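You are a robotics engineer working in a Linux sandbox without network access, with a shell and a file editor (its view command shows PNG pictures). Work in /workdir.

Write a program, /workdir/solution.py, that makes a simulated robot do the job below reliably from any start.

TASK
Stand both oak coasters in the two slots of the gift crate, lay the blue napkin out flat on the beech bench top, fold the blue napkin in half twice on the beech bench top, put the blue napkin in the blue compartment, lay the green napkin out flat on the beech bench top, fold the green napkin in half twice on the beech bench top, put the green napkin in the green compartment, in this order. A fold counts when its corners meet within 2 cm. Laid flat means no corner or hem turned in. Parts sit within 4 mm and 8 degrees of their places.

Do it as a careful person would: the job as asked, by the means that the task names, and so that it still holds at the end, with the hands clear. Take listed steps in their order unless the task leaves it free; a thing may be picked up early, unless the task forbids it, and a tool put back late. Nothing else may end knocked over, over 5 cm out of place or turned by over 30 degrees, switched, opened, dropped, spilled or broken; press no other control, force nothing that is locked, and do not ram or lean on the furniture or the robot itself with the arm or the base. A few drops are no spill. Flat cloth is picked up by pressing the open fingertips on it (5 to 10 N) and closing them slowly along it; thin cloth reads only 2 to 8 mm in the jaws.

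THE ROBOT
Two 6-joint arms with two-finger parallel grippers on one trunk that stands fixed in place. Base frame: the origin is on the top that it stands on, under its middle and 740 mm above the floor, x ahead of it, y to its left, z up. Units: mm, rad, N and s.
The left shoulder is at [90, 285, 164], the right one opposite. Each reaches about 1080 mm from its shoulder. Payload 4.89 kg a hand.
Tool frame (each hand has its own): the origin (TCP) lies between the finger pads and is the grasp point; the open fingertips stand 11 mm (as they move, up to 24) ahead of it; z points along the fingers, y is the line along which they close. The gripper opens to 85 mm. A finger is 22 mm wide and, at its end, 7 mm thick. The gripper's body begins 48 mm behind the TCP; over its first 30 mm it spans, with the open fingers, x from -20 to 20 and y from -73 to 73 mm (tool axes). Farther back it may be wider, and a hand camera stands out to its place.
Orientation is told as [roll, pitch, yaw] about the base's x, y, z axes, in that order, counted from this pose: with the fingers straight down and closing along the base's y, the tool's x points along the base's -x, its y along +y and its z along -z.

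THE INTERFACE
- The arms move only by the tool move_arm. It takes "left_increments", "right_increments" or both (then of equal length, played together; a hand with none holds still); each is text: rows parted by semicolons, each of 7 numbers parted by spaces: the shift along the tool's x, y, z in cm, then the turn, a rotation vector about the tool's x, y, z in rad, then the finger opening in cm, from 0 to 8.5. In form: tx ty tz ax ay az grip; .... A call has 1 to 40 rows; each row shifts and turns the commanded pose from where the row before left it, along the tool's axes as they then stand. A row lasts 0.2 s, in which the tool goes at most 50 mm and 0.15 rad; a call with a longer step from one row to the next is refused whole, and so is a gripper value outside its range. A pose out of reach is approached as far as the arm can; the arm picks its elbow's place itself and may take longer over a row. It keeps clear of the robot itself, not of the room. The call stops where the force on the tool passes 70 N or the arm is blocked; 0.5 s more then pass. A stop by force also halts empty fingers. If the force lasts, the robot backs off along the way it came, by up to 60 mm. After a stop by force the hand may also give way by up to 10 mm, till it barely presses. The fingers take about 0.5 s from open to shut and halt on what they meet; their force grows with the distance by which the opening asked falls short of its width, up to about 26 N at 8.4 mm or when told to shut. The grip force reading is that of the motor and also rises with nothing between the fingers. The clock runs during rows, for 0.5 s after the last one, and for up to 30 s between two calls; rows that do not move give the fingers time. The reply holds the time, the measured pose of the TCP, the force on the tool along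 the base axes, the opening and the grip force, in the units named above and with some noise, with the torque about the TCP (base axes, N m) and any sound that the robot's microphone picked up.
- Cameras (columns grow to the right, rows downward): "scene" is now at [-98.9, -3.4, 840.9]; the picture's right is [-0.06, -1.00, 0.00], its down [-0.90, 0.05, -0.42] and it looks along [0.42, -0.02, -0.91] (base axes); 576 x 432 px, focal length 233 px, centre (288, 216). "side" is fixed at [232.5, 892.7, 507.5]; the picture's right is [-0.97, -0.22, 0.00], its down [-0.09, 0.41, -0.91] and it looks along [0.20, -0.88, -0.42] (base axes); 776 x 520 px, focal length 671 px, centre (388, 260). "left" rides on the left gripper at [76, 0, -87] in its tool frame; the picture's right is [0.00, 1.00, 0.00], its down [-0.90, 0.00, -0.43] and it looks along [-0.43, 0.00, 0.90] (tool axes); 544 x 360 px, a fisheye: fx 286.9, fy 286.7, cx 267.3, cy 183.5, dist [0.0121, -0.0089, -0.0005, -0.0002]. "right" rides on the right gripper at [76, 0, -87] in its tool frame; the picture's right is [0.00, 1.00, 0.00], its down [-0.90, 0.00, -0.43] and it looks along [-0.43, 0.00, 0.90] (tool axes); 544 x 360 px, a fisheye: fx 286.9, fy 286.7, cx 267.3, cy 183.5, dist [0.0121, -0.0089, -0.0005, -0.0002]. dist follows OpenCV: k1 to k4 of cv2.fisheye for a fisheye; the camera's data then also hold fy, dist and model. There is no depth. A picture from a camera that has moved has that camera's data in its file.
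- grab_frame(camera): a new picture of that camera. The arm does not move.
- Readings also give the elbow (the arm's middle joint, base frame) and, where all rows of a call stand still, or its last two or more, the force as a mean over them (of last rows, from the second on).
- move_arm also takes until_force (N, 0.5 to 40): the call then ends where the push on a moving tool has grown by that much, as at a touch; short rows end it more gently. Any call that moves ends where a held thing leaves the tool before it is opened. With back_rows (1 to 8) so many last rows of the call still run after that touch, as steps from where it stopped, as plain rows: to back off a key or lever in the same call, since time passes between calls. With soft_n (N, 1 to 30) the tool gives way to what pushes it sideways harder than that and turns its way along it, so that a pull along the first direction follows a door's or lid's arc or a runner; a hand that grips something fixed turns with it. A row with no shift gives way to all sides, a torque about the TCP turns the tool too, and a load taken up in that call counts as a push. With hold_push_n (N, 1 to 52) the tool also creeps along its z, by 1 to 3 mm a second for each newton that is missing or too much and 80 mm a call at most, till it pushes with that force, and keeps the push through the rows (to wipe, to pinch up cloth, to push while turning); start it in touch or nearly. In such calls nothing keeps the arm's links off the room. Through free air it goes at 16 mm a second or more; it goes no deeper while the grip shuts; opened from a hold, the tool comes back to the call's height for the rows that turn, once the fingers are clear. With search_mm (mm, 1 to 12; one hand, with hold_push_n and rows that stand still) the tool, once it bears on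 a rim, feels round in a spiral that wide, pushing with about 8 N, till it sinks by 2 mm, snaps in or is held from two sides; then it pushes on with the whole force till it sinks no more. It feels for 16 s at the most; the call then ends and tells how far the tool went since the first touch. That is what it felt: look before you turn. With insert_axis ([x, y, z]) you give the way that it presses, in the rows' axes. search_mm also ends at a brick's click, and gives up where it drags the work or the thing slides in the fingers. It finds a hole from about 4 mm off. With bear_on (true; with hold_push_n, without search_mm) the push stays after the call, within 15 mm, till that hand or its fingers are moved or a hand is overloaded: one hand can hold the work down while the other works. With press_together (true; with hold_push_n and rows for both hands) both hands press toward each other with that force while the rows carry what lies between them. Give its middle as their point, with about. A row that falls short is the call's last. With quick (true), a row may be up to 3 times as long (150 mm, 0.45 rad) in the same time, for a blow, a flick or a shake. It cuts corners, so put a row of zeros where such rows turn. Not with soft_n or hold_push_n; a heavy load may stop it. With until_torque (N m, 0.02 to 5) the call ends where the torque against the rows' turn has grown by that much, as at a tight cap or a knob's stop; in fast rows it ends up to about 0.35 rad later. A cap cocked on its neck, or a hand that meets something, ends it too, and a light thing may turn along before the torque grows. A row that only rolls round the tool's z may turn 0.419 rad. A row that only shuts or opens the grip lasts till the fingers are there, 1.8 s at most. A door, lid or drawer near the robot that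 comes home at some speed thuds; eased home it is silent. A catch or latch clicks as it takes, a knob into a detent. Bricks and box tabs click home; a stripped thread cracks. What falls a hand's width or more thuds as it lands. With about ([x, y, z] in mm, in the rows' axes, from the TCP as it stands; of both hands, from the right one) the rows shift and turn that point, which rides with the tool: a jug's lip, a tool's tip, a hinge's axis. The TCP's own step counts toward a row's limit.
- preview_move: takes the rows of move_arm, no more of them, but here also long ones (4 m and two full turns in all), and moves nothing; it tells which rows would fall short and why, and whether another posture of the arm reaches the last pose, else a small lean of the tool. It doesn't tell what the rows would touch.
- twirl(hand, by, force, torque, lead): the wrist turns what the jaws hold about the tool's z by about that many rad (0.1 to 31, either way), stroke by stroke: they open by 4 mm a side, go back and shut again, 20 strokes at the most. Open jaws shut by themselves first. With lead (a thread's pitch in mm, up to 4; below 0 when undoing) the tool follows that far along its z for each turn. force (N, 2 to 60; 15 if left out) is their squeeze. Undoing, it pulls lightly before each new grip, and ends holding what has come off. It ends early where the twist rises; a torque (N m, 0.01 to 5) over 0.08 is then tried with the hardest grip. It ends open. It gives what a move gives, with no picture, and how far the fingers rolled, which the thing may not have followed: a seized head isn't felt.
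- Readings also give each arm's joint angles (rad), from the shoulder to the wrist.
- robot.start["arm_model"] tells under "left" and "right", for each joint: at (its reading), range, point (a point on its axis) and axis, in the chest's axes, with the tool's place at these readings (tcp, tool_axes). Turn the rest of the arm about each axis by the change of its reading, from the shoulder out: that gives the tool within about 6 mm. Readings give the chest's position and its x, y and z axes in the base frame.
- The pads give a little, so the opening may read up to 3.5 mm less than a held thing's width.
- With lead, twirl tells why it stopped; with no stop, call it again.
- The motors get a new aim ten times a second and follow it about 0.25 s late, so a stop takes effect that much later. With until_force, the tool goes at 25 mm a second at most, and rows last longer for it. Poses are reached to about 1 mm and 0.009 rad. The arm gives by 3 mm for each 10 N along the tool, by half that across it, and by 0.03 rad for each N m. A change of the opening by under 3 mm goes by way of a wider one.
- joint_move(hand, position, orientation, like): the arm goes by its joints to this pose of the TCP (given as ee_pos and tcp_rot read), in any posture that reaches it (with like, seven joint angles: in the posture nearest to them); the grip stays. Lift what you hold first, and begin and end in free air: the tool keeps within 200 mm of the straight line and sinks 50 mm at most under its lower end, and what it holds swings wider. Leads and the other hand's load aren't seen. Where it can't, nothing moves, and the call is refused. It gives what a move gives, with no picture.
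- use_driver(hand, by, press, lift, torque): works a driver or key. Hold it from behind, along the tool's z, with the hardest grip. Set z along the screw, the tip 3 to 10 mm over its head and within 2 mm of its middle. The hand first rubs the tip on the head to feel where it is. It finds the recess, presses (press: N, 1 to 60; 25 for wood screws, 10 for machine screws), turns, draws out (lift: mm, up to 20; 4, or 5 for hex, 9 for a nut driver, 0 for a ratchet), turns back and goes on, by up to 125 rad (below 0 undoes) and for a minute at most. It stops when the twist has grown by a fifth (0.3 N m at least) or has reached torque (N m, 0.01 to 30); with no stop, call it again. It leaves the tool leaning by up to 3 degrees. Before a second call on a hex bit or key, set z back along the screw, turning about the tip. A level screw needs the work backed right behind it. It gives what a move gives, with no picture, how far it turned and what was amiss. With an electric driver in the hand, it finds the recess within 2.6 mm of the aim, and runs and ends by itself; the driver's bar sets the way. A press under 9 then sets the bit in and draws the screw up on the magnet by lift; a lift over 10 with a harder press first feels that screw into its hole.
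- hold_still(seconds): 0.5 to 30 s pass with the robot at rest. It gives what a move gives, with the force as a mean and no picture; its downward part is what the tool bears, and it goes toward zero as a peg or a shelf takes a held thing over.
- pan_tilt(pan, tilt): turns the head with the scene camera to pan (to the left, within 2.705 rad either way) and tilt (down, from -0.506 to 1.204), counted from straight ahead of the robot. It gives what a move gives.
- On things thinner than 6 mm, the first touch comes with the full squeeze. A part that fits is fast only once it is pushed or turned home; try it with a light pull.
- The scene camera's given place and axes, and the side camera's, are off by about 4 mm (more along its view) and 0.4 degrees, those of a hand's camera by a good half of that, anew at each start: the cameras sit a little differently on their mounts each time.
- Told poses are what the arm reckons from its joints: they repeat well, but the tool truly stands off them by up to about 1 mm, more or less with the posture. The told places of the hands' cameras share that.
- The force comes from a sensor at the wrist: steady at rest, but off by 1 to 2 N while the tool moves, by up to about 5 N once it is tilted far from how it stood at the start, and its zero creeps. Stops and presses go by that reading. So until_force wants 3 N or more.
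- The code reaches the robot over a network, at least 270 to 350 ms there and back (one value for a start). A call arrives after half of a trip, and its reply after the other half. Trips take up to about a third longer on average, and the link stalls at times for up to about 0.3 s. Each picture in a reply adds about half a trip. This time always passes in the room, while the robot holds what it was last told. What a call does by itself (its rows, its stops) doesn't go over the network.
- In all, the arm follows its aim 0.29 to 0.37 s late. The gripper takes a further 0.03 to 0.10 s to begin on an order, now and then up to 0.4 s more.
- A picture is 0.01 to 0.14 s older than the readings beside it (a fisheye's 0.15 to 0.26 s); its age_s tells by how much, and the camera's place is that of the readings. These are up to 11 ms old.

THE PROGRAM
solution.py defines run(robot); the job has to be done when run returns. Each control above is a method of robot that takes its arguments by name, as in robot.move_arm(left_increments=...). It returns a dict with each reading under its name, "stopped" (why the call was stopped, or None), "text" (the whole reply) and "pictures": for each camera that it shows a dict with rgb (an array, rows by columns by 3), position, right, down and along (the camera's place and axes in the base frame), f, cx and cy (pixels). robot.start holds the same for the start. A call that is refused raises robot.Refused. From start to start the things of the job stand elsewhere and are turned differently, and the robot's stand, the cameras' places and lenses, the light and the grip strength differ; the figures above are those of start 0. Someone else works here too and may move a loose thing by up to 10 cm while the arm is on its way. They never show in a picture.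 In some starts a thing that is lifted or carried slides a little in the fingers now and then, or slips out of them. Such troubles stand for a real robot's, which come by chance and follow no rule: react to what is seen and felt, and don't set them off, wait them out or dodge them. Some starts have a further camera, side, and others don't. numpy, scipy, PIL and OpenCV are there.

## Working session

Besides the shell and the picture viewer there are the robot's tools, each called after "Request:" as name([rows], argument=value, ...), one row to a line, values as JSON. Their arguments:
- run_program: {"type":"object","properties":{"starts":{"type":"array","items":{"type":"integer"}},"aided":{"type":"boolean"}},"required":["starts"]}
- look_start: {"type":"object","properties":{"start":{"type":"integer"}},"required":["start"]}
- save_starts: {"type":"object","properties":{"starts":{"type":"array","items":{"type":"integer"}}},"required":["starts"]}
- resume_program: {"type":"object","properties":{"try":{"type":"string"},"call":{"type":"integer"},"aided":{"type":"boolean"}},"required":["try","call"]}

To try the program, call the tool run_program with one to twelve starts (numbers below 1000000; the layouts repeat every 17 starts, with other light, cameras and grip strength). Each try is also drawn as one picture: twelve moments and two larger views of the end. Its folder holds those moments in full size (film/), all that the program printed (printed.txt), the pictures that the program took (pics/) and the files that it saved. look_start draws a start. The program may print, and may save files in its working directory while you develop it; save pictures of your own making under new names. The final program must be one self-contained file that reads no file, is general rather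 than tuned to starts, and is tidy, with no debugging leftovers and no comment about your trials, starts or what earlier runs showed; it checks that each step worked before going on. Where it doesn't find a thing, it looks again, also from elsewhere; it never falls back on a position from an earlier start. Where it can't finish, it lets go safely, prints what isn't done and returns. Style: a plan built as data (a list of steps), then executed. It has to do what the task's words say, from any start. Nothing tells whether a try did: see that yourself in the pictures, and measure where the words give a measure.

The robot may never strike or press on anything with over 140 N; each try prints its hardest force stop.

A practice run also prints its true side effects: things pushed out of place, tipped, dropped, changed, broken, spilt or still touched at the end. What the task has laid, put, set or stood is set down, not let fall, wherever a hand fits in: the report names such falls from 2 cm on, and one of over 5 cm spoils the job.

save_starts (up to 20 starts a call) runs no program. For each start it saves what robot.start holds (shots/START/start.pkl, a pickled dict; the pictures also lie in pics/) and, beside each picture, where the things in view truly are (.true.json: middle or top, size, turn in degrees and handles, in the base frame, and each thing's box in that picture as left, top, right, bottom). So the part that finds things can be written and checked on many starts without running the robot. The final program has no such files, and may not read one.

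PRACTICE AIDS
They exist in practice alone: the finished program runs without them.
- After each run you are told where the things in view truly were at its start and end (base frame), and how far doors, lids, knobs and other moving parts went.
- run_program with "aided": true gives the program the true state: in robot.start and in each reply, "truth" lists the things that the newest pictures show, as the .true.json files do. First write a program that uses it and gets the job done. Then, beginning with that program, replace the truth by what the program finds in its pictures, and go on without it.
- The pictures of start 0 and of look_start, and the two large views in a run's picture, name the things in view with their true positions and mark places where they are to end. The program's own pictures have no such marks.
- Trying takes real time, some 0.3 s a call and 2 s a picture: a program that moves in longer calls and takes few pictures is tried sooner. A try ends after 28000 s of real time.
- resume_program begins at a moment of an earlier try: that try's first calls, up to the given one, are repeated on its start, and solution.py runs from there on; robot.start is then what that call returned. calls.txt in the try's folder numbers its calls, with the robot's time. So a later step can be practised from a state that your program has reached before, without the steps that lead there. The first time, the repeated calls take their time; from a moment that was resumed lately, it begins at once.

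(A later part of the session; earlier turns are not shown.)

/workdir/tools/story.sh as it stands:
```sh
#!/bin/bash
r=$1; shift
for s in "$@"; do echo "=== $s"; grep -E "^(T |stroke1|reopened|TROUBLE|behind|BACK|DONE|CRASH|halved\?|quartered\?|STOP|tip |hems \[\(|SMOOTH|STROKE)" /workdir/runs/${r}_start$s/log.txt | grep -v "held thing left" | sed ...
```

```bash
cd /workdir; SKIP="stroke1\|reopened\|T rel\|T raised\|T landed" bash tools/story.sh 059 144 145 146 147 148 149 150 151 152 153 154
```

```text
=== 144
DONE look the bench over t 118.6
SHmkDONE lay out flat t 285.6
T flat [[106,206,1],[94,-47,2],[359,191,1],[338,-61,1]] gap 356
T halved [[95,-71,1],[101,-73,4],[353,-69,1],[343,-69,2]] gap 258
halved? [-1.4 8.5 3.1 -0. ] [1. 0.3] [4.1 4.1 1.5 4.1]
behind 0
T quartered [[304,-53,7],[358,-73,1],[354,-67,1],[351,-66,2]] gap 58
quartered? [ 3. -8.5 0.7 13.4] [ 2.4 2. 10.3 10.3]
BACK from fold in half again
SHmkmHmDONE lay out flat t 661.7
T flat [[104,196,2],[103,-57,4],[354,197,1],[355,-57,1]] gap 357
T halved [[94,-70,1],[95,-72,6],[349,-70,2],[352,-72,3]] gap 258
halved? [-4. 2.4 4.7 0.7] [3.1 1.1] [3.6 3.6 1. 2.5]
behind 1188
TROUBLE fold in half again the lower layer did not come along
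BACK from fold in half again
STROUBLE lay out flat the right hand lost its hold
SHmDONE lay out flat t 916.3
T flat [[86,176,1],[112,-61,2],[339,196,1],[362,-55,3]] gap 360
T halved [[81,-45,5],[102,-64,3],[333,-71,1],[352,-72,3]] gap 272
halved? [-6. 2.2 -6.3 2.5] [15.5 0.6] [15.8 1.5 12.5 15.8]
BACK from fold in half
STROUBLE lay out flat the right hand lost its hold
S
=== 145
DONE look the bench over t 120.0
SHmDONE lay out flat t 266.8
T flat [[101,204,4],[98,-46,8],[351,196,1],[345,-58,1]] gap 358
T halved [[97,-75,1],[101,-71,14],[353,-70,1],[350,-73,1]] gap 256
halved? [-1.6 2.7 3.4 1.9] [1.3 0.9] [4.6 4.6 1.4 2.4]
behind 0
T quartered [[357,-73,5],[362,-74,5],[360,-75,1],[360,-77,2]] gap 6
quartered? [ 3.5 -0.4 -2.7 -0.1] [4.5 4.5 1.5 2.4]
T regripped 51 [[362,-70,4],[373,-71,7],[372,-71,1],[373,-73,2]] gap 12
T hanging [[619,-190,74],[626,-191,60],[607,-188,52],[617,-188,56]] gap 25
T stowed [[531,-191,10],[543,-191,14],[545,-193,7],[543,-194,9]] gap 14
DONE put in its compartment t 390.5
SHmkmHmkDONE lay out flat t 691.5
T flat [[102,-198,9],[103,51,14],[353,-197,1],[347,59,1]] gap 355
T halved [[98,73,1],[105,68,17],[354,73,1],[352,73,2]] gap 256
halved? [ 1.1 2.8 -3.2 -0.4] [3.6 2.4] [1.8 2.8 4.7 4.7]
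behind 804
TROUBLE fold in half again the lower layer did not come along
BACK from fold in half again
STROUBLE lay out flat the pinch did not catch the cloth
SHmk
=== 146
DONE look the bench over t 114.9
SHmkDONE lay out flat t 277.2
T flat [[100,197,1],[101,-49,1],[349,191,1],[346,-59,9]] gap 355
T halved [[102,-75,1],[113,-73,2],[359,-62,1],[335,-61,13]] gap 257
halved? [-4.1 10.1 2. 0.5] [ 3.6 -0.3] [5.1 5.1 1.2 2. ]
behind 0
T quartered [[383,-60,20],[370,-72,5],[358,-74,1],[360,-67,7]] gap 34
quartered? [ 5. 14.7 -2.9 -4.1] [3.2 9.1 9.1 2. ]
BACK from fold in half again
STROUBLE lay out flat the napkin does not come open as it hangs
SHmkDONE lay out flat t 587.9
T flat [[102,-190,2],[104,51,1],[350,-193,10],[356,55,1]] gap 353
T halved [[98,69,4],[103,71,6],[353,66,1],[354,67,3]] gap 256
halved? [ 2.5 1.7 -5.2 -0.4] [5.9 2.6] [1.1 5.7 7.1 7.1]
behind 0
T quartered [[365,71,15],[353,67,14],[372,73,1],[374,73,3]] gap 24
quartered? [ 2.2 2.2 -1.4 0.1] [5.9 3.3 3.2 5.9]
T regripped 43 [[370,72,11],[359,68,13],[380,73,1],[382,72,3]] gap 25
T regripped 55 [[370,74,15],[360,68,14],[384,74,1],[384,74,3]] gap 28
T hanging [[638,-179,70],[631,-183,73],[597,-185,42],[612,-183,48]] gap 50
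T stowed [[491,-175,26],[511,-176,11],[558,-180,7],[548,-177,13]] gap 70
DONE put in its compartment t 725.6
SHmkmDONE lay out flat t 938.2
T flat [[115,-193,3],[100,58,6],[368,-170,1],[339,73,2]] gap 352
T halved [[94,73,1],[99,74,7],[350,69,2],[342,62,4]] gap 256
halved? [ 0.8 0.8 -6.4 0. ] [6.7 2.1] [0.9 8.6 8.6 3. ]
behind 0
T quartered [[365,67,12],[366,72,13],[363,68,1],[355,58,2]] gap 21
=== 147
DONE look the bench over t 125.5
SHmkDONE lay out flat t 292.3
T flat [[102,202,1],[102,-47,1],[356,196,1],[353,-56,1]] gap 360
T halved [[93,-73,1],[98,-69,2],[351,-74,1],[352,-71,1]] gap 259
halved? [-9.3 0.7 -0.3 3. ] [9.5 2.5] [6.7 6.7 1. 2.7]
behind 0
T quartered [[360,-64,10],[364,-72,14],[358,-76,1],[360,-74,1]] gap 15
quartered? [ 1.4 5. -1.7 -3.7] [2.1 3.2 3.8 3.8]
T regripped 51 [[362,-66,10],[367,-73,15],[362,-78,1],[364,-76,1]] gap 16
T regripped 62 [[370,-73,8],[376,-74,15],[373,-79,1],[375,-77,1]] gap 15
T regripped 72 [[377,-73,6],[385,-74,16],[383,-79,1],[385,-77,1]] gap 16
T hanging [[623,-140,54],[633,-138,39],[607,-130,28],[617,-134,34]] gap 32
T stowed [[524,-134,32],[541,-142,26],[559,-140,30],[559,-139,30]] gap 36
DONE put in its compartment t 442.2
SHmkmHmkDONE lay out flat t 788.8
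T flat [[99,-185,11],[94,58,1],[353,-186,1],[346,59,12]] gap 356
T halved [[97,74,1],[98,74,3],[353,72,2],[350,66,13]] gap 256
halved? [ 0.9 1.6 -6.3 0.4] [6.8 1.4] [1. 4.8 4.8 3.7]
behind 0
T quartered [[353,60,12],[360,62,10],[358,76,3],[356,70,14]] gap 19
quartered? [-2.1 0.5 2.4 0.1] [1.5 5.8 5.8 2.8]
T regripped 51 [[357,55,13],[364,58,11],[364,72,3],[361,66,14]] gap 21
T hanging [[632,180,75],[639,179,64],[613,188,51],[626,186,59]] gap 32
T stowed [[532,181,17],[543,183,20],[548,196,8],[541,188,22]] gap 24
DONE put in its compartment t 914.6
=== 148
TROUBLE stand a coaster in the left slot the coaster does not go into its slot
DONE look the bench over t 321.1
SHmDONE lay out flat t 461.5
T flat [[99,-175,1],[122,71,3],[350,-201,1],[370,54,3]] gap 355
T halved [[94,71,3],[100,73,4],[350,71,2],[350,72,3]] gap 256
halved? [-1. -0.3 -3.7 1.1] [4.8 2.6] [1.1 2.3 5.5 5.5]
behind 0
T quartered [[359,71,10],[354,66,3],[360,72,1],[361,71,2]] gap 10
quartered? [-4.8 7.7 5.7 0.8] [2.5 8.9 8.9 2.5]
T regripped 43 [[354,81,10],[350,75,3],[355,80,1],[357,79,2]] gap 10
T hanging [[330,82,9],[337,73,3],[343,79,2],[344,78,3]] gap 16
T stowed [[330,82,9],[337,73,3],[343,79,2],[344,78,3]] gap 16
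quartered? [-0.7 -3.4 10.4 1. ] [ 1.2 2.5 10.6 10.6]
BACK from put in its compartment
SHmkmDONE lay out flat t 776.8
T flat [[111,-214,4],[112,24,1],[357,-194,5],[347,60,1]] gap 362
T halved [[92,73,1],[114,67,2],[349,67,1],[356,68,1]] gap 264
halved? [ 7.6 -0.5 -15.6 1. ] [12. 3.9] [1.4 6.9 7.2 7.2]
BACK from fold in half
STROUBLE lay out flat the left hand lost its hold
Hmkm
=== 149
DONE look the bench over t 117.9
SHmkDONE lay out flat t 293.6
T flat [[105,205,3],[93,-42,1],[350,195,1],[341,-60,2]] gap 355
T halved [[98,-74,1],[101,-74,2],[351,-71,1],[351,-73,5]] gap 253
halved? [-3.5 0.6 1.7 0.5] [5.1 3.3] [5. 2.5 1.5 5. ]
STOP stopped in row 11 (right hand): the force on the tool passed its limit at 70 N (the readings are from after the sto
behind 0
T quartered [[359,-77,4],[357,-83,4],[356,-74,1],[357,-77,1]] gap 10
quartered? [-0.5 9.1 1.8 0.1] [ 1.9 10.7 10.7 1.8]
BACK from fold in half again
SHmkmHmDONE lay out flat t 675.1
T flat [[102,190,2],[117,-59,1],[355,202,1],[369,-44,1]] gap 355
T halved [[93,-71,1],[98,-74,4],[348,-74,1],[353,-69,1]] gap 260
halved? [-14.2 5. 4.6 -3. ] [11.5 2.3] [11.5 11.5 2.8 6.8]
BACK from fold in half
STROUBLE lay out flat the right hand lost its hold
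STROUBLE lay out flat the napkin does not come open as it hangs
STROUBLE lay out flat the pinch did not catch the cloth
SHm
=== 150
DONE look the bench over t 150.9
SHmDONE lay out flat t 304.7
T flat [[99,205,1],[96,-44,4],[353,199,1],[346,-56,1]] gap 359
T halved [[98,-73,2],[101,-73,5],[355,-70,1],[353,-71,1]] gap 257
halved? [-2.4 2.7 5.1 1.6] [2.2 1.8] [5. 4.1 1.5 5. ]
behind 0
T quartered [[356,-68,7],[360,-74,9],[364,-73,1],[361,-75,2]] gap 11
quartered? [-2.4 -1. -1.5 0.2] [2.7 2.1 1.8 2.7]
T regripped 43 [[358,-70,6],[363,-76,7],[366,-76,1],[364,-77,1]] gap 11
T hanging [[617,-183,67],[686,-81,1],[586,-205,41],[540,-105,7]] gap 164
T stowed [[527,-202,14],[629,-117,1],[556,-215,9],[540,-105,6]] gap 133
BACK from put in its compartment
SHmkmHmDONE lay out flat t 730.6
T flat [[99,-190,3],[109,56,6],[351,-206,1],[357,48,1]] gap 357
T halved [[98,69,1],[102,72,8],[354,72,1],[352,71,2]] gap 256
halved? [7.5 5.3 0.1 0.6] [-0.2 1. ] [1.4 2.6 6.5 6.5]
behind 100
T quartered [[350,65,24],[344,68,3],[345,82,1],[343,80,2]] gap 29
quartered? [ -2. -10.5 -0.9 -2.4] [ 1.8 2.6 10.4 10.4]
BACK from fold in half again
SHmkm
=== 151
TROUBLE stand a coaster in the right slot the left hand lost its hold
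DONE look the bench over t 144.9
SHmDONE lay out flat t 293.5
T flat [[102,-198,1],[107,51,1],[353,-204,1],[350,49,3]] gap 354
T halved [[98,73,1],[104,72,2],[353,74,1],[350,71,4]] gap 255
halved? [1.3 1.6 0.1 3.1] [1.1 1.5] [1.4 3.5 3.5 3.1]
behind 0
T quartered [[344,84,4],[352,82,15],[356,73,1],[355,69,3]] gap 19
quartered? [ 1.7 -0.1 10. 4. ] [ 4.1 11.6 11.6 7.5]
BACK from fold in half again
STROUBLE lay out flat the pinch did not catch the cloth
STROUBLE lay out flat the napkin does not come open as it hangs
SHmkmDONE lay out flat t 672.3
T flat [[107,-203,10],[107,47,5],[358,-196,1],[353,59,1]] gap 360
T halved [[93,53,1],[100,70,4],[348,67,3],[352,73,4]] gap 260
halved? [-0.5 4.4 -5.3 4.9] [6.7 1.4] [4.8 4.5 6.6 6.6]
behind 0
T quartered [[363,74,23],[356,101,16],[352,86,1],[360,95,2]] gap 30
quartered? [ 7.1 -8.3 8.8 6.6] [ 3.5 1.9 11. 11. ]
BACK from fold in half again
SHmkmH
=== 152
DONE look the bench over t 131.4
SHmDONE lay out flat t 276.9
T flat [[101,201,1],[104,-49,2],[357,198,1],[347,-55,6]] gap 355
T halved [[104,-74,1],[106,-72,2],[362,-62,1],[352,-68,6]] gap 258
halved? [-3.6 5.4 -2.6 0.5] [ 7.9 -0. ] [9.4 9.4 5.5 2.9]
behind 0
T quartered [[346,-76,23],[345,-77,9],[365,-69,1],[357,-74,5]] gap 30
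quartered? [-2.9 0.6 -1.5 0.9] [6.1 6.1 6. 4.4]
T regripped 43 [[345,-79,22],[343,-79,8],[363,-72,1],[354,-77,5]] gap 29
T hanging [[332,-77,1],[315,-69,1],[296,-72,1],[309,-67,3]] gap 36
T stowed [[332,-77,1],[315,-69,1],[296,-72,1],[309,-67,3]] gap 36
quartered? [ 6.7 -65.3 10.7 -1.8] [ 8.7 -0.5 15.9 15.9]
BACK from put in its compartment
STROUBLE lay out flat the napkin does not come open as it hangs
STROUBLE lay out flat the napkin does not come open as it hangs
SHmkmHmkmkHmk
=== 153
DONE look the bench over t 114.5
SHmDONE lay out flat t 264.8
T flat [[104,196,2],[103,-53,1],[356,192,1],[353,-61,2]] gap 358
T halved [[93,-71,1],[98,-72,2],[349,-73,1],[349,-71,5]] gap 256
halved? [-4.5 0.8 -1.2 -0.4] [5.1 4.4] [4.8 4.2 1.5 4.8]
behind 0
T quartered [[328,-66,26],[349,-72,18],[358,-72,1],[359,-72,3]] gap 40
quartered? [ 2.5 3.7 3.7 -3.8] [2.8 5.7 5.7 1.5]
T regripped 51 [[330,-66,26],[351,-73,18],[360,-74,1],[361,-73,3]] gap 40
T regripped 62 [[339,-65,26],[367,-72,18],[375,-73,1],[375,-73,2]] gap 45
T regripped 72 [[347,-65,27],[377,-70,19],[385,-71,1],[385,-70,2]] gap 46
T hanging [[628,-194,58],[636,-188,47],[606,-185,33],[620,-184,38]] gap 34
T stowed [[536,-183,24],[531,-190,28],[558,-190,28],[558,-190,29]] gap 27
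DONE put in its compartment t 414.1
SHmkmDONE lay out flat t 626.0
T flat [[106,-184,1],[115,64,2],[361,-183,1],[361,68,1]] gap 359
T halved [[93,70,1],[103,74,5],[348,73,1],[350,70,2]] gap 257
halved? [ 1.3 -0.7 -8.9 3.1] [9. 5.6] [1.4 6.5 7.7 7.7]
STOP stopped in row 15 (right hand): the force on the tool passed its limit at 70 N (the readings are from after the sto
behind 0
T quartered [[347,70,9],[352,73,14],[350,84,1],[352,82,3]] gap 17
quartered? [4.2 4.4 6. 2.1] [5.5 6.7 6.7 5.5]
T regripped 51 [[353,68,7],[359,69,11],[355,79,1],[358,78,2]] gap 15
T hanging [[623,139,78],[631,136,59],[611,147,54],[617,144,53]] gap 28
T stowed [[529,142,10],[544,140,18],[546,151,7],[547,148,8]] gap 19
DONE put in its compartment t 750.6
=== 154
DONE look the bench over t 116.4
SHmDONE lay out flat t 260.4
T flat [[99,198,1],[105,-53,1],[354,194,2],[345,-59,4]] gap 356
T halved [[96,-74,1],[103,-73,2],[355,-69,1],[348,-69,6]] gap 259
halved? [-6.4 4. -0.2 1.1] [5.8 1.8] [5.4 5.4 2.4 3. ]
behind 0
T quartered [[371,-64,15],[365,-72,14],[379,-71,1],[377,-69,2]] gap 19
quartered? [-1. 4.2 2.4 -0.3] [2.7 5.5 5.5 2.4]
T regripped 43 [[372,-67,16],[371,-72,16],[385,-70,1],[384,-68,2]] gap 21
T hanging [[630,-182,68],[630,-184,68],[604,-166,31],[616,-162,34]] gap 49
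T stowed [[538,-186,11],[538,-186,23],[558,-171,29],[558,-167,30]] gap 33
DONE put in its compartment t 385.6
SHmkmDONE lay out flat t 592.3
T flat [[109,-201,1],[100,45,1],[363,-183,1],[344,60,1]] gap 351
T halved [[93,74,1],[99,72,2],[349,70,1],[345,64,4]] gap 256
halved? [-0.5 -0.5 -9.9 0. ] [9. 2.6] [1.9 9. 9. 3.4]
behind 0
T quartered [[370,67,15],[363,74,14],[360,66,1],[356,58,2]] gap 21
quartered? [ 1.5 9.4 3.1 -0.6] [12.4 12.4 4.8 2.7]
BACK from fold in half again
SHmkmDONE lay out flat t 927.6
T flat [[107,200,1],[120,-42,3],[361,192,6],[354,-61,1]] gap 359
T halved [[82,-57,1],[112,-64,2],[340,-72,1],[349,-71,1]] gap 267
halved? [-14.4 -2.2 -5.1 9.6] [14.5 2.5] [15.4 4.5 3.9 15.4]
BACK from fold in half
STROUBLE lay out flat the pinch did not catch the cloth
S
```

```bash
cd /workdir; for s in 148 151 155; do echo == $s; grep -E "^(grasp|lowered|TROUBLE|STOP|slots|LETGO|DONE (stand|look))" runs/059_start$s/log.txt | cut -c1-230 | head -24; done
```

```text
== 148
slots t 15.8  TRUE [([457.0,336.0,53.0],4.0,0),([453.0,391.0,53.0],4.0,0)]
grasp t 28.5 L [460, 336, 96] o9.9 f[0, 0, 1] TRUE [([457.0,336.0,53.0],4.0,0),([453.0,391.0,53.0],4.0,0)]
lowered [-1.  0.] to 15.6 t 42.2 L [496, -136, 136] o9.9 f[1, 0, 1] TRUE [([479.0,-136.0,90.0],0.0,16),([453.0,392.0,53.0],4.0,0)]
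lowered [-1.  -1.3] to -24.3 t 48.7 L [475, -138, 100] o9.9 f[0, -1, 0] TRUE [([473.0,-138.0,52.0],0.0,1),([453.0,392.0,53.0],4.0,0)]
slots t 55.1  TRUE [([474.0,-138.0,51.0],0.0,0),([453.0,392.0,53.0],4.0,0)]
DONE stand a coaster in the right slot t 55.1 call 29
slots t 57.6  TRUE [([474.0,-138.0,51.0],0.0,0),([453.0,392.0,53.0],4.0,0)]
grasp t 70.5 L [455, 392, 98] o9.9 f[0, -1, 0] TRUE [([474.0,-138.0,51.0],0.0,0),([453.0,392.0,53.0],4.0,0)]
lowered [-1.  0.] to 5.5 t 85.1 L [495, -112, 126] o9.9 f[0, 0, -1] TRUE [([474.0,-138.0,51.0],0.0,0),([476.0,-112.0,68.0],0.0,18)]
lowered [-4.  0.] to 5.1 t 89.7 L [491, -112, 126] o9.9 f[0, 0, -1] TRUE [([474.0,-138.0,51.0],0.0,0),([472.0,-112.0,69.0],0.0,19)]
lowered [2. 0.] to 2.0 t 94.3 L [496, -112, 123] o9.9 f[0, 0, -1] TRUE [([474.0,-138.0,51.0],0.0,0),([477.0,-112.0,66.0],0.0,20)]
lowered [-7.  0.] to 3.6 t 99.2 L [488, -112, 125] o9.9 f[0, 0, -1] TRUE [([474.0,-138.0,51.0],0.0,0),([469.0,-113.0,68.0],0.0,21)]
lowered [5. 0.] to -0.2 t 104.2 L [497, -112, 122] o9.9 f[0, 0, -1] TRUE [([474.0,-138.0,51.0],0.0,0),([478.0,-112.0,66.0],0.0,21)]
lowered [-1.  -1.3] to 0.8 t 109.4 L [490, -113, 123] o9.9 f[0, 0, -1] TRUE [([474.0,-138.0,51.0],0.0,0),([470.0,-113.0,67.0],0.0,23)]
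lowered [-4.  -1.3] to 1.6 t 114.5 L [487, -114, 124] o9.9 f[0, 0, -1] TRUE [([474.0,-138.0,51.0],0.0,0),([465.0,-113.0,69.0],0.0,25)]
lowered [ 2.  -1.3] to -1.2 t 119.9 L [490, -113, 122] o9.9 f[0, 0, -1] TRUE [([474.0,-138.0,51.0],0.0,0),([471.0,-113.0,66.0],0.0,23)]
lowered [-7.  -1.3] to 1.0 t 125.3 L [483, -113, 124] o9.9 f[0, 0, -1] TRUE [([474.0,-138.0,51.0],0.0,0),([460.0,-113.0,70.0],0.0,28)]
lowered [ 5.  -1.3] to -3.4 t 130.9 L [490, -114, 120] o9.9 f[0, 0, 0] TRUE [([474.0,-138.0,51.0],0.0,0),([471.0,-113.0,66.0],0.0,25)]
lowered [-1.   1.3] to -2.3 t 136.6 L [486, -111, 121] o9.9 f[0, 0, -1] TRUE [([474.0,-138.0,51.0],0.0,0),([464.0,-111.0,68.0],0.0,28)]
lowered [-4.   1.3] to -1.3 t 142.2 L [483, -111, 122] o9.9 f[0, -1, 0] TRUE [([474.0,-138.0,51.0],0.0,0),([461.0,-112.0,69.0],0.0,30)]
lowered [2.  1.3] to -3.8 t 148.1 L [487, -111, 120] o9.9 f[0, 0, -1] TRUE [([473.0,-138.0,51.0],0.0,0),([467.0,-112.0,66.0],0.0,27)]
lowered [-7.   1.3] to -2.3 t 153.6 L [483, -111, 121] o9.9 f[-1, -2, 1] TRUE [([473.0,-138.0,51.0],0.0,0),([459.0,-111.0,69.0],0.0,32)]
lowered [5.  1.3] to -5.9 t 159.5 L [488, -110, 118] o9.9 f[0, -1, 0] TRUE [([473.0,-138.0,51.0],0.0,0),([467.0,-111.0,66.0],0.0,30)]
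lowered [-1.  -2.6] to -3.7 t 165.7 L [483, -114, 120] o9.9 f[0, 0, 0] TRUE [([473.0,-138.0,51.0],0.0,0),([460.0,-113.0,69.0],1.0,33)]
== 151
slots t 16.6  TRUE [([435.0,515.0,53.0],6.0,0),([429.0,571.0,53.0],6.0,0)]
grasp t 30.9 L [425, 570, 96] o10.0 f[0, 0, 0] TRUE [([435.0,515.0,53.0],7.0,0),([429.0,570.0,53.0],7.0,0)]
lowered [-1.  0.] to 4.5 t 46.8 L [492, 12, 126] o10.0 f[1, 0, -1] TRUE [([435.0,515.0,53.0],7.0,0),([476.0,12.0,69.0],0.0,18)]
lowered [-4.  0.] to 2.7 t 52.1 L [488, 12, 124] o10.0 f[1, 0, -1] TRUE [([435.0,515.0,53.0],7.0,0),([470.0,12.0,69.0],0.0,21)]
lowered [2. 0.] to -0.4 t 57.7 L [492, 12, 122] o10.0 f[1, -1, -1] TRUE [([435.0,515.0,53.0],7.0,0),([474.0,12.0,67.0],0.0,23)]
lowered [-7.  0.] to 1.3 t 63.2 L [484, 12, 124] o10.0 f[1, 0, -1] TRUE [([435.0,515.0,53.0],7.0,0),([464.0,12.0,69.0],0.0,25)]
TROUBLE stand a coaster in the right slot the left hand lost its hold
slots t 74.0  TRUE [([435.0,515.0,53.0],7.0,0),([470.0,13.0,64.0],0.0,28)]
DONE stand a coaster in the right slot t 74.0 call 35
slots t 76.8  TRUE [([435.0,515.0,53.0],7.0,0),([470.0,13.0,64.0],0.0,28)]
grasp t 91.0 L [433, 514, 97] o10.0 f[0, 1, 1] TRUE [([435.0,514.0,53.0],7.0,0),([470.0,13.0,64.0],0.0,28)]
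lowered [-1.  0.] to 12.8 t 105.8 L [494, 37, 133] o10.0 f[0, 0, 2] TRUE [([484.0,37.0,91.0],0.0,17),([470.0,13.0,64.0],0.0,28)]
lowered [-1.  -1.3] to 13.1 t 110.0 L [494, 35, 133] o10.0 f[1, 0, 1] TRUE [([484.0,35.0,91.0],0.0,17),([470.0,13.0,64.0],0.0,28)]
lowered [-1.   1.3] to -22.2 t 117.0 L [474, 37, 102] o10.0 f[1, 0, 0] TRUE [([476.0,37.0,58.0],0.0,0),([470.0,12.0,65.0],0.0,27)]
slots t 123.7  TRUE [([476.0,38.0,51.0],0.0,0),([470.0,12.0,64.0],1.0,28)]
DONE stand a coaster in the left slot t 123.7 call 62
DONE look the bench over t 144.9 call 71
TROUBLE lay the blue napkin out flat the pinch did not catch the cloth
TROUBLE lay the blue napkin out flat the napkin does not come open as it hangs
== 155
slots t 16.0  TRUE [([637.0,383.0,53.0],27.0,0),([612.0,433.0,53.0],27.0,0)]
grasp t 29.9 L [609, 432, 96] o10.0 f[0, -1, 1] TRUE [([637.0,383.0,53.0],27.0,0),([612.0,433.0,53.0],27.0,0)]
lowered [-1.  0.] to 12.2 t 44.1 L [496, -36, 132] o10.0 f[0, 0, 1] TRUE [([637.0,383.0,53.0],27.0,0),([486.0,-36.0,91.0],0.0,17)]
lowered [-1.  -1.3] to -30.2 t 51.0 L [475, -37, 94] o10.0 f[-2, 1, 1] TRUE [([637.0,383.0,53.0],27.0,0),([477.0,-37.0,51.0],0.0,0)]
slots t 57.6  TRUE [([637.0,383.0,53.0],27.0,0),([477.0,-37.0,51.0],0.0,0)]
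DONE stand a coaster in the right slot t 57.6 call 29
slots t 60.2  TRUE [([637.0,383.0,53.0],27.0,0),([477.0,-37.0,51.0],0.0,0)]
grasp t 74.1 L [637, 382, 97] o10.0 f[0, 1, 0] TRUE [([637.0,382.0,53.0],27.0,0),([477.0,-37.0,51.0],0.0,0)]
STOP stopped in row 5 (left hand): the held thing left the tool; the commanded pose is now the measured one
TROUBLE stand a coaster in the left slot the left hand lost its hold
slots t 86.3  TRUE [([614.0,462.0,24.0],8.0,109),([477.0,-37.0,51.0],0.0,0)]
TROUBLE stand a coaster in the left slot no upright coaster is to be seen outside the crate
slots t 111.5  TRUE [([614.0,462.0,24.0],8.0,109),([477.0,-37.0,51.0],0.0,0)]
TROUBLE stand a coaster in the left slot no upright coaster is to be seen outside the crate
slots t 136.2  TRUE [([614.0,462.0,24.0],8.0,109),([477.0,-37.0,51.0],0.0,0)]
TROUBLE stand a coaster in the left slot no upright coaster is to be seen outside the crate
slots t 161.0  TRUE [([614.0,462.0,24.0],8.0,109),([477.0,-37.0,51.0],0.0,0)]
TROUBLE stand a coaster in the left slot no upright coaster is to be seen outside the crate
slots t 186.1  TRUE [([614.0,462.0,24.0],8.0,109),([477.0,-37.0,51.0],0.0,0)]
```

```bash
cd /workdir; for f in runs/055_*/log.txt; do echo "$f" | cut -c6-17; grep -E "^(T (quartered|regripped|hanging|stowed)|bite|stow|BITE)" $f | cut -c1-125; done | head -90; sed -n 1,60p exp/e55.py | grep -n -i "stow\|bite" 
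```

```text
055_start120
055_start121
T quartered [[367,-46,4],[373,-81,3],[352,-80,1],[350,-82,1]] gap 40 open 84.4 84.4
T regripped [[365,-64,4],[368,-94,2],[346,-90,1],[344,-92,1]] gap 35 open 84.4 2.4
T hanging [[446,-35,133],[440,-54,121],[415,-35,122],[433,-38,128]] gap 33 open 84.4 2.4
T regripped [[359,-34,4],[362,-59,1],[351,-42,1],[351,-44,1]] gap 25 open 84.4 5.6
T hanging [[446,-39,153],[441,-62,149],[432,-36,140],[432,-42,147]] gap 29 open 84.4 4.8
T regripped [[356,-42,5],[359,-68,1],[357,-50,1],[355,-52,1]] gap 26 open 84.4 3.6
T hanging [[629,-182,154],[622,-208,154],[611,-182,141],[616,-186,146]] gap 31 open 84.4 3.6
T stowed [[520,-183,11],[518,-211,9],[525,-188,7],[524,-190,7]] gap 28 open 84.4 85.2
055_start122
T quartered [[353,-74,14],[375,-75,1],[373,-65,1],[365,-75,1]] gap 26 open 84.0 84.5
T regripped [[359,-77,12],[376,-78,1],[374,-69,1],[365,-78,1]] gap 20 open 84.0 3.6
T hanging [[450,-39,139],[447,-36,120],[430,-34,105],[441,-38,122]] gap 40 open 84.0 3.1
T regripped [[354,-48,12],[369,-46,2],[379,-41,1],[369,-40,2]] gap 28 open 84.0 6.5
T hanging [[454,-46,169],[449,-43,148],[434,-33,125],[444,-31,143]] gap 50 open 84.0 6.0
T regripped [[336,-47,11],[350,-45,2],[366,-41,1],[351,-40,2]] gap 32 open 84.0 6.5
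T hanging [[639,-292,173],[635,-289,152],[621,-282,128],[629,-279,146]] gap 49 open 84.0 6.0
T stowed [[506,-292,19],[522,-290,8],[536,-287,7],[522,-285,8]] gap 33 open 84.0 85.3
T quartered [[356,-72,15],[338,-73,12],[361,-70,1],[362,-69,13]] gap 26 open 84.5 84.5
T regripped [[359,-74,14],[342,-74,10],[366,-72,1],[367,-71,13]] gap 26 open 2.9 84.5
T hanging [[439,-29,118],[449,-32,117],[417,-17,101],[443,-22,105]] gap 39 open 2.9 84.5
T regripped [[352,-34,7],[350,-31,18],[366,-24,1],[364,-27,12]] gap 24 open 9.1 84.5
T hanging [[449,-46,168],[460,-44,162],[432,-39,143],[449,-33,148]] gap 34 open 8.8 84.5
T regripped [[340,-46,7],[341,-44,18],[356,-40,1],[353,-41,12]] gap 23 open 7.5 84.5
T hanging [[454,-49,173],[467,-49,167],[445,-48,150],[458,-40,154]] gap 28 open 7.5 84.5
055_start123
055_start124
T quartered [[364,-58,7],[366,-62,7],[366,-73,1],[369,-68,1]] gap 16 open 84.0 84.0
T regripped [[367,-56,6],[368,-60,6],[368,-72,1],[371,-67,1]] gap 17 open 84.0 10.8
T hanging [[444,-35,147],[444,-39,144],[428,-39,125],[442,-37,131]] gap 27 open 84.0 10.1
T regripped [[359,-34,6],[360,-40,5],[375,-40,1],[372,-40,3]] gap 18 open 84.0 8.7
T hanging [[441,-33,164],[442,-32,153],[428,-34,134],[438,-34,139]] gap 33 open 84.0 4.8
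T regripped [[326,-34,19],[325,-38,20],[342,-44,1],[339,-42,8]] gap 26 open 84.0 8.7
T hanging [[632,-99,181],[628,-115,177],[610,-127,141],[617,-117,160]] gap 54 open 84.0 8.4
T stowed [[507,-103,9],[500,-131,9],[540,-135,7],[523,-126,9]] gap 46 open 84.0 85.1
T quartered [[347,-82,17],[352,-81,11],[350,-73,2],[350,-78,3]] gap 18 open 84.4 84.4
T regripped [[348,-84,18],[353,-84,11],[349,-77,1],[350,-81,3]] gap 18 open 8.7 84.4
T hanging [[466,-37,152],[460,-41,144],[433,-36,135],[447,-41,141]] gap 37 open 6.8 84.4
055_start125
T quartered [[363,-73,7],[366,-70,4],[361,-49,1],[351,-66,1]] gap 25 open 85.2 84.4
T regripped [[368,-71,6],[373,-67,5],[369,-46,1],[359,-63,1]] gap 26 open 85.2 3.6
T hanging [[454,-50,154],[446,-47,142],[423,-29,136],[440,-41,150]] gap 42 open 85.2 3.6
T regripped [[349,-52,6],[358,-48,7],[355,-32,1],[345,-43,1]] gap 21 open 85.2 6.8
T hanging [[449,-56,151],[443,-53,138],[429,-38,132],[434,-50,148]] gap 33 open 85.2 6.0
T regripped [[334,-59,8],[346,-57,8],[350,-41,1],[333,-56,1]] gap 25 open 85.2 2.8
T hanging [[628,-209,160],[622,-209,150],[610,-192,137],[616,-203,152]] gap 34 open 85.2 2.8
T stowed [[501,-207,15],[508,-209,14],[518,-192,7],[503,-203,7]] gap 24 open 85.2 85.2
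T quartered [[338,80,10],[350,79,7],[361,75,1],[359,73,9]] gap 25 open 84.4 84.0
T regripped [[341,78,10],[353,76,7],[363,72,1],[362,70,9]] gap 25 open 9.6 84.0
T hanging [[453,45,158],[454,-32,59],[426,38,87],[405,-62,31]] gap 173 open 9.2 84.0
T regripped [[340,48,12],[429,-74,40],[384,63,8],[395,-63,32]] gap 154 open 5.6 84.0
T hanging [[465,24,172],[452,-97,98],[442,49,120],[410,-100,103]] gap 153 open 2.0 84.0
T regripped [[312,33,6],[384,-99,1],[360,50,6],[377,-57,1]] gap 151 open 4.0 84.0
T hanging [[455,20,210],[433,-84,89],[439,31,131],[395,-57,74]] gap 167 open 3.6 84.0
055_start126
T quartered [[373,-60,10],[370,-68,10],[367,-71,1],[369,-69,1]] gap 15 open 84.0 84.3
T regripped [[379,-55,10],[381,-63,9],[378,-66,1],[380,-64,1]] gap 14 open 84.0 8.4
T hanging [[438,-46,127],[459,66,30],[431,-31,103],[375,24,31]] gap 150 open 84.0 8.0
T regripped [[337,-60,6],[422,96,37],[353,-44,10],[376,42,13]] gap 180 open 84.0 7.7
T hanging [[459,-37,161],[442,79,81],[457,-20,151],[405,25,79]] gap 142 open 84.0 5.9
T regripped [[331,-47,10],[403,109,41],[348,-34,6],[374,59,48]] gap 175 open 84.0 8.8
T hanging [[626,-187,224],[610,-131,3],[635,-180,87],[489,-46,37]] gap 271 open 84.0 1.8
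T stowed [[435,-185,21],[588,-146,1],[540,-177,7],[506,-32,37]] gap 169 open 84.0 85.0
055_start127
T quartered [[348,-68,18],[358,-81,1],[347,-68,1],[345,-71,2]] gap 24 open 84.0 84.0
T regripped [[353,-70,16],[363,-82,1],[353,-69,1],[350,-72,2]] gap 22 open 84.0 8.4
T hanging [[458,-40,143],[445,-45,118],[426,-37,127],[436,-35,129]] gap 36 open 84.0 8.0
T regripped [[350,-38,18],[373,-42,3],[360,-42,1],[359,-42,2]] gap 28 open 84.0 7.6
T hanging [[462,-39,175],[455,-44,148],[422,-25,128],[443,-37,153]] gap 63 open 84.0 7.6
T regripped [[336,-43,17],[357,-49,3],[365,-41,1],[344,-49,1]] gap 33 open 84.0 8.4
T hanging [[640,-284,174],[634,-285,147],[614,-274,127],[622,-283,152]] gap 55 open 84.0 6.3
T stowed [[501,-288,21],[523,-291,8],[533,-282,7],[510,-291,7]] gap 35 open 84.0 85.3
T quartered [[343,46,32],[360,80,1],[364,77,1],[365,76,1]] gap 49 open 84.4 84.4
T regripped [[348,51,32],[366,82,1],[370,79,1],[372,78,1]] gap 48 open 3.1 84.4
T hanging [[465,5,133],[447,15,104],[432,16,98],[436,8,96]] gap 49 open 2.1 84.4
T regripped [[340,4,30],[368,23,2],[369,24,1],[375,15,2]] gap 46 open 9.7 84.4
T hanging [[469,26,173],[449,42,147],[434,33,136],[442,34,139]] gap 51 open 9.7 84.4
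T regripped [[336,31,23],[355,45,1],[360,43,1],[360,40,2]] gap 35 open 8.0 84.4
T hanging [[466,32,176],[447,46,149],[434,32,137],[441,37,141]] gap 50 open 7.6 84.4
055_start128
T quartered [[353,-66,16],[368,-63,6],[344,-72,1],[334,-72,2]] gap 35 open 84.0 84.4
T regripped [[356,-67,20],[374,-69,5],[349,-77,1],[340,-76,2]] gap 35 open 84.0 8.4
T hanging [[346,-70,20],[370,-69,6],[344,-77,1],[335,-75,2]] gap 36 open 84.0 6.4
T regripped [[336,-67,22],[371,-63,6],[347,-75,1],[337,-74,2]] gap 39 open 84.0 8.8
T hanging [[447,-18,119],[468,44,31],[435,-35,102],[374,28,30]] gap 124 open 84.0 8.4
T regripped [[363,-16,16],[430,14,20],[367,-31,1],[346,57,0]] gap 96 open 84.0 5.2
T hanging [[623,-180,156],[630,-165,74],[614,-180,135],[555,-102,65]] gap 138 open 84.0 4.4
T stowed [[523,-186,10],[583,-214,14],[537,-193,7],[570,-85,1]] gap 130 open 84.0 85.2
055_start129
1:BASE = dict(shots=True, bite=43.0, shut=0.0, beyond=8.0)
2:TRIALS = [dict(bite=55.0), dict(bite=43.0, shut=7.0), dict(bite=29.0), dict(bite=55.0, shut=7.0), dict(bite=43.0)]
23:        VAR.update(bite=43.0, shut=0.0); VAR.update(TRIALS[count[0] % 5]); count[0] += 1; log("TRIAL", VAR["bite"], VAR["shut"])
54:                trial(); act(nap, "settle", lambda: nap.stow(Place([291, -15 * OUTWARD[nap.open_hand()]], 0), 0.0)); tell(arms, "moved"); close(nap)
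56:                trial(); ok = act(nap, "put", nap.stow, False); close(nap, bench.compartment(colour)); done = nap.is_stowed(); tell(arms, "stowed"); log("is_stowed", done)
```

```bash
cd /workdir; for s in 145 146 147 148 150 152 153 154; do echo == $s; grep -B1 -E "^T regripped" runs/059_start$s/log.txt | grep -v "^--" | sed -E 's/TRUE.*\]\],/ /' | cut -c1-120 | paste - - ; grep -E "^T (hanging|landed)" runs/059_start$s/log.txt | cut -c1-120; done; grep -h -E "^T (released|quartered)" runs/059_*/log.txt | cut -c1-90 | paste - - | sed -E 's/ open [0-9. ]+//g; s/T (released|quartered) //g'
```

```text
== 145
pinched t 362.8 R [280, -15, 25] o7.2 f[-1, 0, 7]  0.21,28.0)]	T regripped 51 [[362,-70,4],[373,-71,7],[372,-71,1],[373,-73,2]] gap 12 open 84.0 7.2
T hanging [[619,-190,74],[626,-191,60],[607,-188,52],[617,-188,56]] gap 25 open 84.0 6.8
T landed [[533,-190,11],[546,-191,15],[549,-193,7],[546,-194,9]] gap 17 open 84.0 6.8
== 146
pinched t 685.1 R [286, 12, 26] o10.3 f[-3, 1, 9]  0.23,21.0)]	T regripped 43 [[370,72,11],[359,68,13],[380,73,1],[382,72,3]] gap 25 open 84.5 10.3
pinched t 696.9 R [298, 11, 25] o6.5 f[-3, 1, 7]  0.2,26.0)]	T regripped 55 [[370,74,15],[360,68,14],[384,74,1],[384,74,3]] gap 28 open 84.5 6.5
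T hanging [[638,-179,70],[631,-183,73],[597,-185,42],[612,-183,48]] gap 50 open 84.5 6.0
T landed [[494,-176,27],[514,-177,11],[559,-179,19],[548,-177,19]] gap 66 open 84.5 6.0
== 147
pinched t 390.3 R [279, -16, 25] o8.8 f[-2, 2, 7]  0.21,29.0)]	T regripped 51 [[362,-66,10],[367,-73,15],[362,-78,1],[364,-76,1]] gap 16 open 84.0 8.8
pinched t 402.5 R [290, -16, 26] o9.6 f[-4, 2, 9]  0.21,30.0)]	T regripped 62 [[370,-73,8],[376,-74,15],[373,-79,1],[375,-77,1]] gap 15 open 84.0 9.6
pinched t 414.6 R [299, -16, 26] o9.6 f[-3, 1, 6]  0.2,32.0)]	T regripped 72 [[377,-73,6],[385,-74,16],[383,-79,1],[385,-77,1]] gap 16 open 84.0 9.6
pinched t 885.6 L [279, 12, 25] o6.8 f[-3, -1, 8]  0.21,28.0)]	T regripped 51 [[357,55,13],[364,58,11],[364,72,3],[361,66,14]] gap 21 open 6.8 84.5
T hanging [[623,-140,54],[633,-138,39],[607,-130,28],[617,-134,34]] gap 32 open 84.0 9.1
T landed [[526,-134,32],[542,-142,24],[559,-140,31],[558,-139,32]] gap 34 open 84.0 9.1
T hanging [[632,180,75],[639,179,64],[613,188,51],[626,186,59]] gap 32 open 5.7 84.5
T landed [[534,181,17],[546,183,21],[551,196,8],[544,188,22]] gap 24 open 5.7 84.5
== 148
pinched t 555.3 R [271, 14, 26] o6.1 f[-2, 0, 8]  0.21,28.0)]	T regripped 43 [[354,81,10],[350,75,3],[355,80,1],[357,79,2]] gap 10 open 84.1 6.1
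T hanging [[330,82,9],[337,73,3],[343,79,2],[344,78,3]] gap 16 open 84.1 7.2
T landed [[330,82,9],[337,73,3],[343,79,2],[344,78,3]] gap 16 open 84.1 7.2
== 150
pinched t 403.8 R [274, -13, 25] o7.6 f[-1, 0, 8]  0.22,26.0)]	T regripped 43 [[358,-70,6],[363,-76,7],[366,-76,1],[364,-77,1]] gap 11 open 84.7 7.6
T hanging [[617,-183,67],[686,-81,1],[586,-205,41],[540,-105,7]] gap 164 open 84.7 6.5
T landed [[529,-199,17],[636,-114,1],[557,-216,12],[540,-105,7]] gap 138 open 84.7 6.8
== 152
pinched t 377.0 R [274, -15, 25] o7.5 f[-3, 1, 8]  0.21,26.0)]	T regripped 43 [[345,-79,22],[343,-79,8],[363,-72,1],[354,-77,5]] gap 29 open 84.5 7.5
T hanging [[332,-77,1],[315,-69,1],[296,-72,1],[309,-67,3]] gap 36 open 84.5 6.5
T landed [[332,-77,1],[315,-69,1],[296,-72,1],[309,-67,3]] gap 36 open 84.5 6.5
== 153
pinched t 362.0 R [275, -19, 25] o8.7 f[-2, 2, 6]  0.21,28.0)]	T regripped 51 [[330,-66,26],[351,-73,18],[360,-74,1],[361,-73,3]] gap 40 open 84.0 8.7
pinched t 373.9 R [287, -19, 25] o9.3 f[-2, 0, 7]  0.21,31.0)]	T regripped 62 [[339,-65,26],[367,-72,18],[375,-73,1],[375,-73,2]] gap 45 open 84.0 9.3
pinched t 386.1 R [297, -18, 25] o9.3 f[-3, 2, 10]  0.21,30.0)]	T regripped 72 [[347,-65,27],[377,-70,19],[385,-71,1],[385,-70,2]] gap 46 open 84.0 9.3
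pinched t 721.7 L [277, 11, 26] o6.8 f[-2, -1, 8]  0.2,27.0)]	T regripped 51 [[353,68,7],[359,69,11],[355,79,1],[358,78,2]] gap 15 open 6.8 84.0
T hanging [[628,-194,58],[636,-188,47],[606,-185,33],[620,-184,38]] gap 34 open 84.0 8.7
T landed [[539,-184,24],[533,-191,27],[558,-191,30],[557,-190,31]] gap 25 open 84.0 8.7
T hanging [[623,139,78],[631,136,59],[611,147,54],[617,144,53]] gap 28 open 5.9 84.0
T landed [[531,142,10],[546,141,18],[548,151,7],[549,148,8]] gap 19 open 5.9 84.0
== 154
pinched t 356.6 R [282, -24, 25] o6.0 f[-2, 1, 6]  0.21,33.0)]	T regripped 43 [[372,-67,16],[371,-72,16],[385,-70,1],[384,-68,2]] gap 21 open 84.0 6.0
T hanging [[630,-182,68],[630,-184,68],[604,-166,31],[616,-162,34]] gap 49 open 84.0 5.6
T landed [[542,-186,13],[539,-187,24],[559,-171,32],[558,-168,34]] gap 32 open 84.0 6.0
[[298,-70,6],[331,-68,31],[350,-68,1],[346,-66,2]] gap 52	[[304,-53,7],[358,-73,1],[354,-67,1],[351,-66,2]] gap 58
[[309,-74,15],[315,-73,15],[356,-73,1],[356,-75,3]] gap 49	[[357,-73,5],[362,-74,5],[360,-75,1],[360,-77,2]] gap 6
[[315,-56,26],[327,-63,23],[353,-70,1],[354,-62,10]] gap 48	[[383,-60,20],[370,-72,5],[358,-74,1],[360,-67,7]] gap 34
[[313,71,10],[322,73,12],[364,69,1],[366,68,3]] gap 54	[[365,71,15],[353,67,14],[372,73,1],[374,73,3]] gap 24
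[[313,74,18],[318,75,14],[356,70,1],[348,63,2]] gap 46	[[365,67,12],[366,72,13],[363,68,1],[355,58,2]] gap 21
[[309,-74,13],[332,-73,13],[356,-76,1],[357,-73,2]] gap 49	[[360,-64,10],[364,-72,14],[358,-76,1],[360,-74,1]] gap 15
[[308,64,14],[312,65,13],[358,74,2],[355,68,14]] gap 52	[[353,60,12],[360,62,10],[358,76,3],[356,70,14]] gap 19
[[307,70,12],[324,64,17],[357,69,3],[358,68,5]] gap 52	[[359,71,10],[354,66,3],[360,72,1],[361,71,2]] gap 10
[[308,-78,17],[316,-79,14],[357,-70,1],[358,-72,2]] gap 53	[[359,-77,4],[357,-83,4],[356,-74,1],[357,-77,1]] gap 10
[[310,-74,15],[316,-76,12],[360,-73,1],[358,-74,2]] gap 52	[[356,-68,7],[360,-74,9],[364,-73,1],[361,-75,2]] gap 11
[[318,64,14],[337,69,12],[348,79,1],[347,77,2]] gap 36	[[350,65,24],[344,68,3],[345,82,1],[343,80,2]] gap 29
[[332,80,25],[333,82,21],[355,74,1],[353,70,5]] gap 34	[[344,84,4],[352,82,15],[356,73,1],[355,69,3]] gap 19
[[305,57,13],[324,79,22],[351,70,2],[359,76,3]] gap 58	[[363,74,23],[356,101,16],[352,86,1],[360,95,2]] gap 30
[[326,-72,16],[341,-72,11],[363,-65,1],[355,-70,5]] gap 41	[[346,-76,23],[345,-77,9],[365,-69,1],[357,-74,5]] gap 30
[[309,-76,13],[317,-76,10],[359,-72,1],[359,-71,5]] gap 52	[[328,-66,26],[349,-72,18],[358,-72,1],[359,-72,3]] gap 40
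[[304,69,15],[340,74,15],[350,83,1],[352,82,2]] gap 51	[[347,70,9],[352,73,14],[350,84,1],[352,82,3]] gap 17
[[309,-78,12],[325,-77,8],[363,-74,1],[361,-71,3]] gap 55	[[371,-64,15],[365,-72,14],[379,-71,1],[377,-69,2]] gap 19
[[309,72,17],[333,78,15],[352,70,1],[349,63,3]] gap 46	[[370,67,15],[363,74,14],[360,66,1],[356,58,2]] gap 21
```

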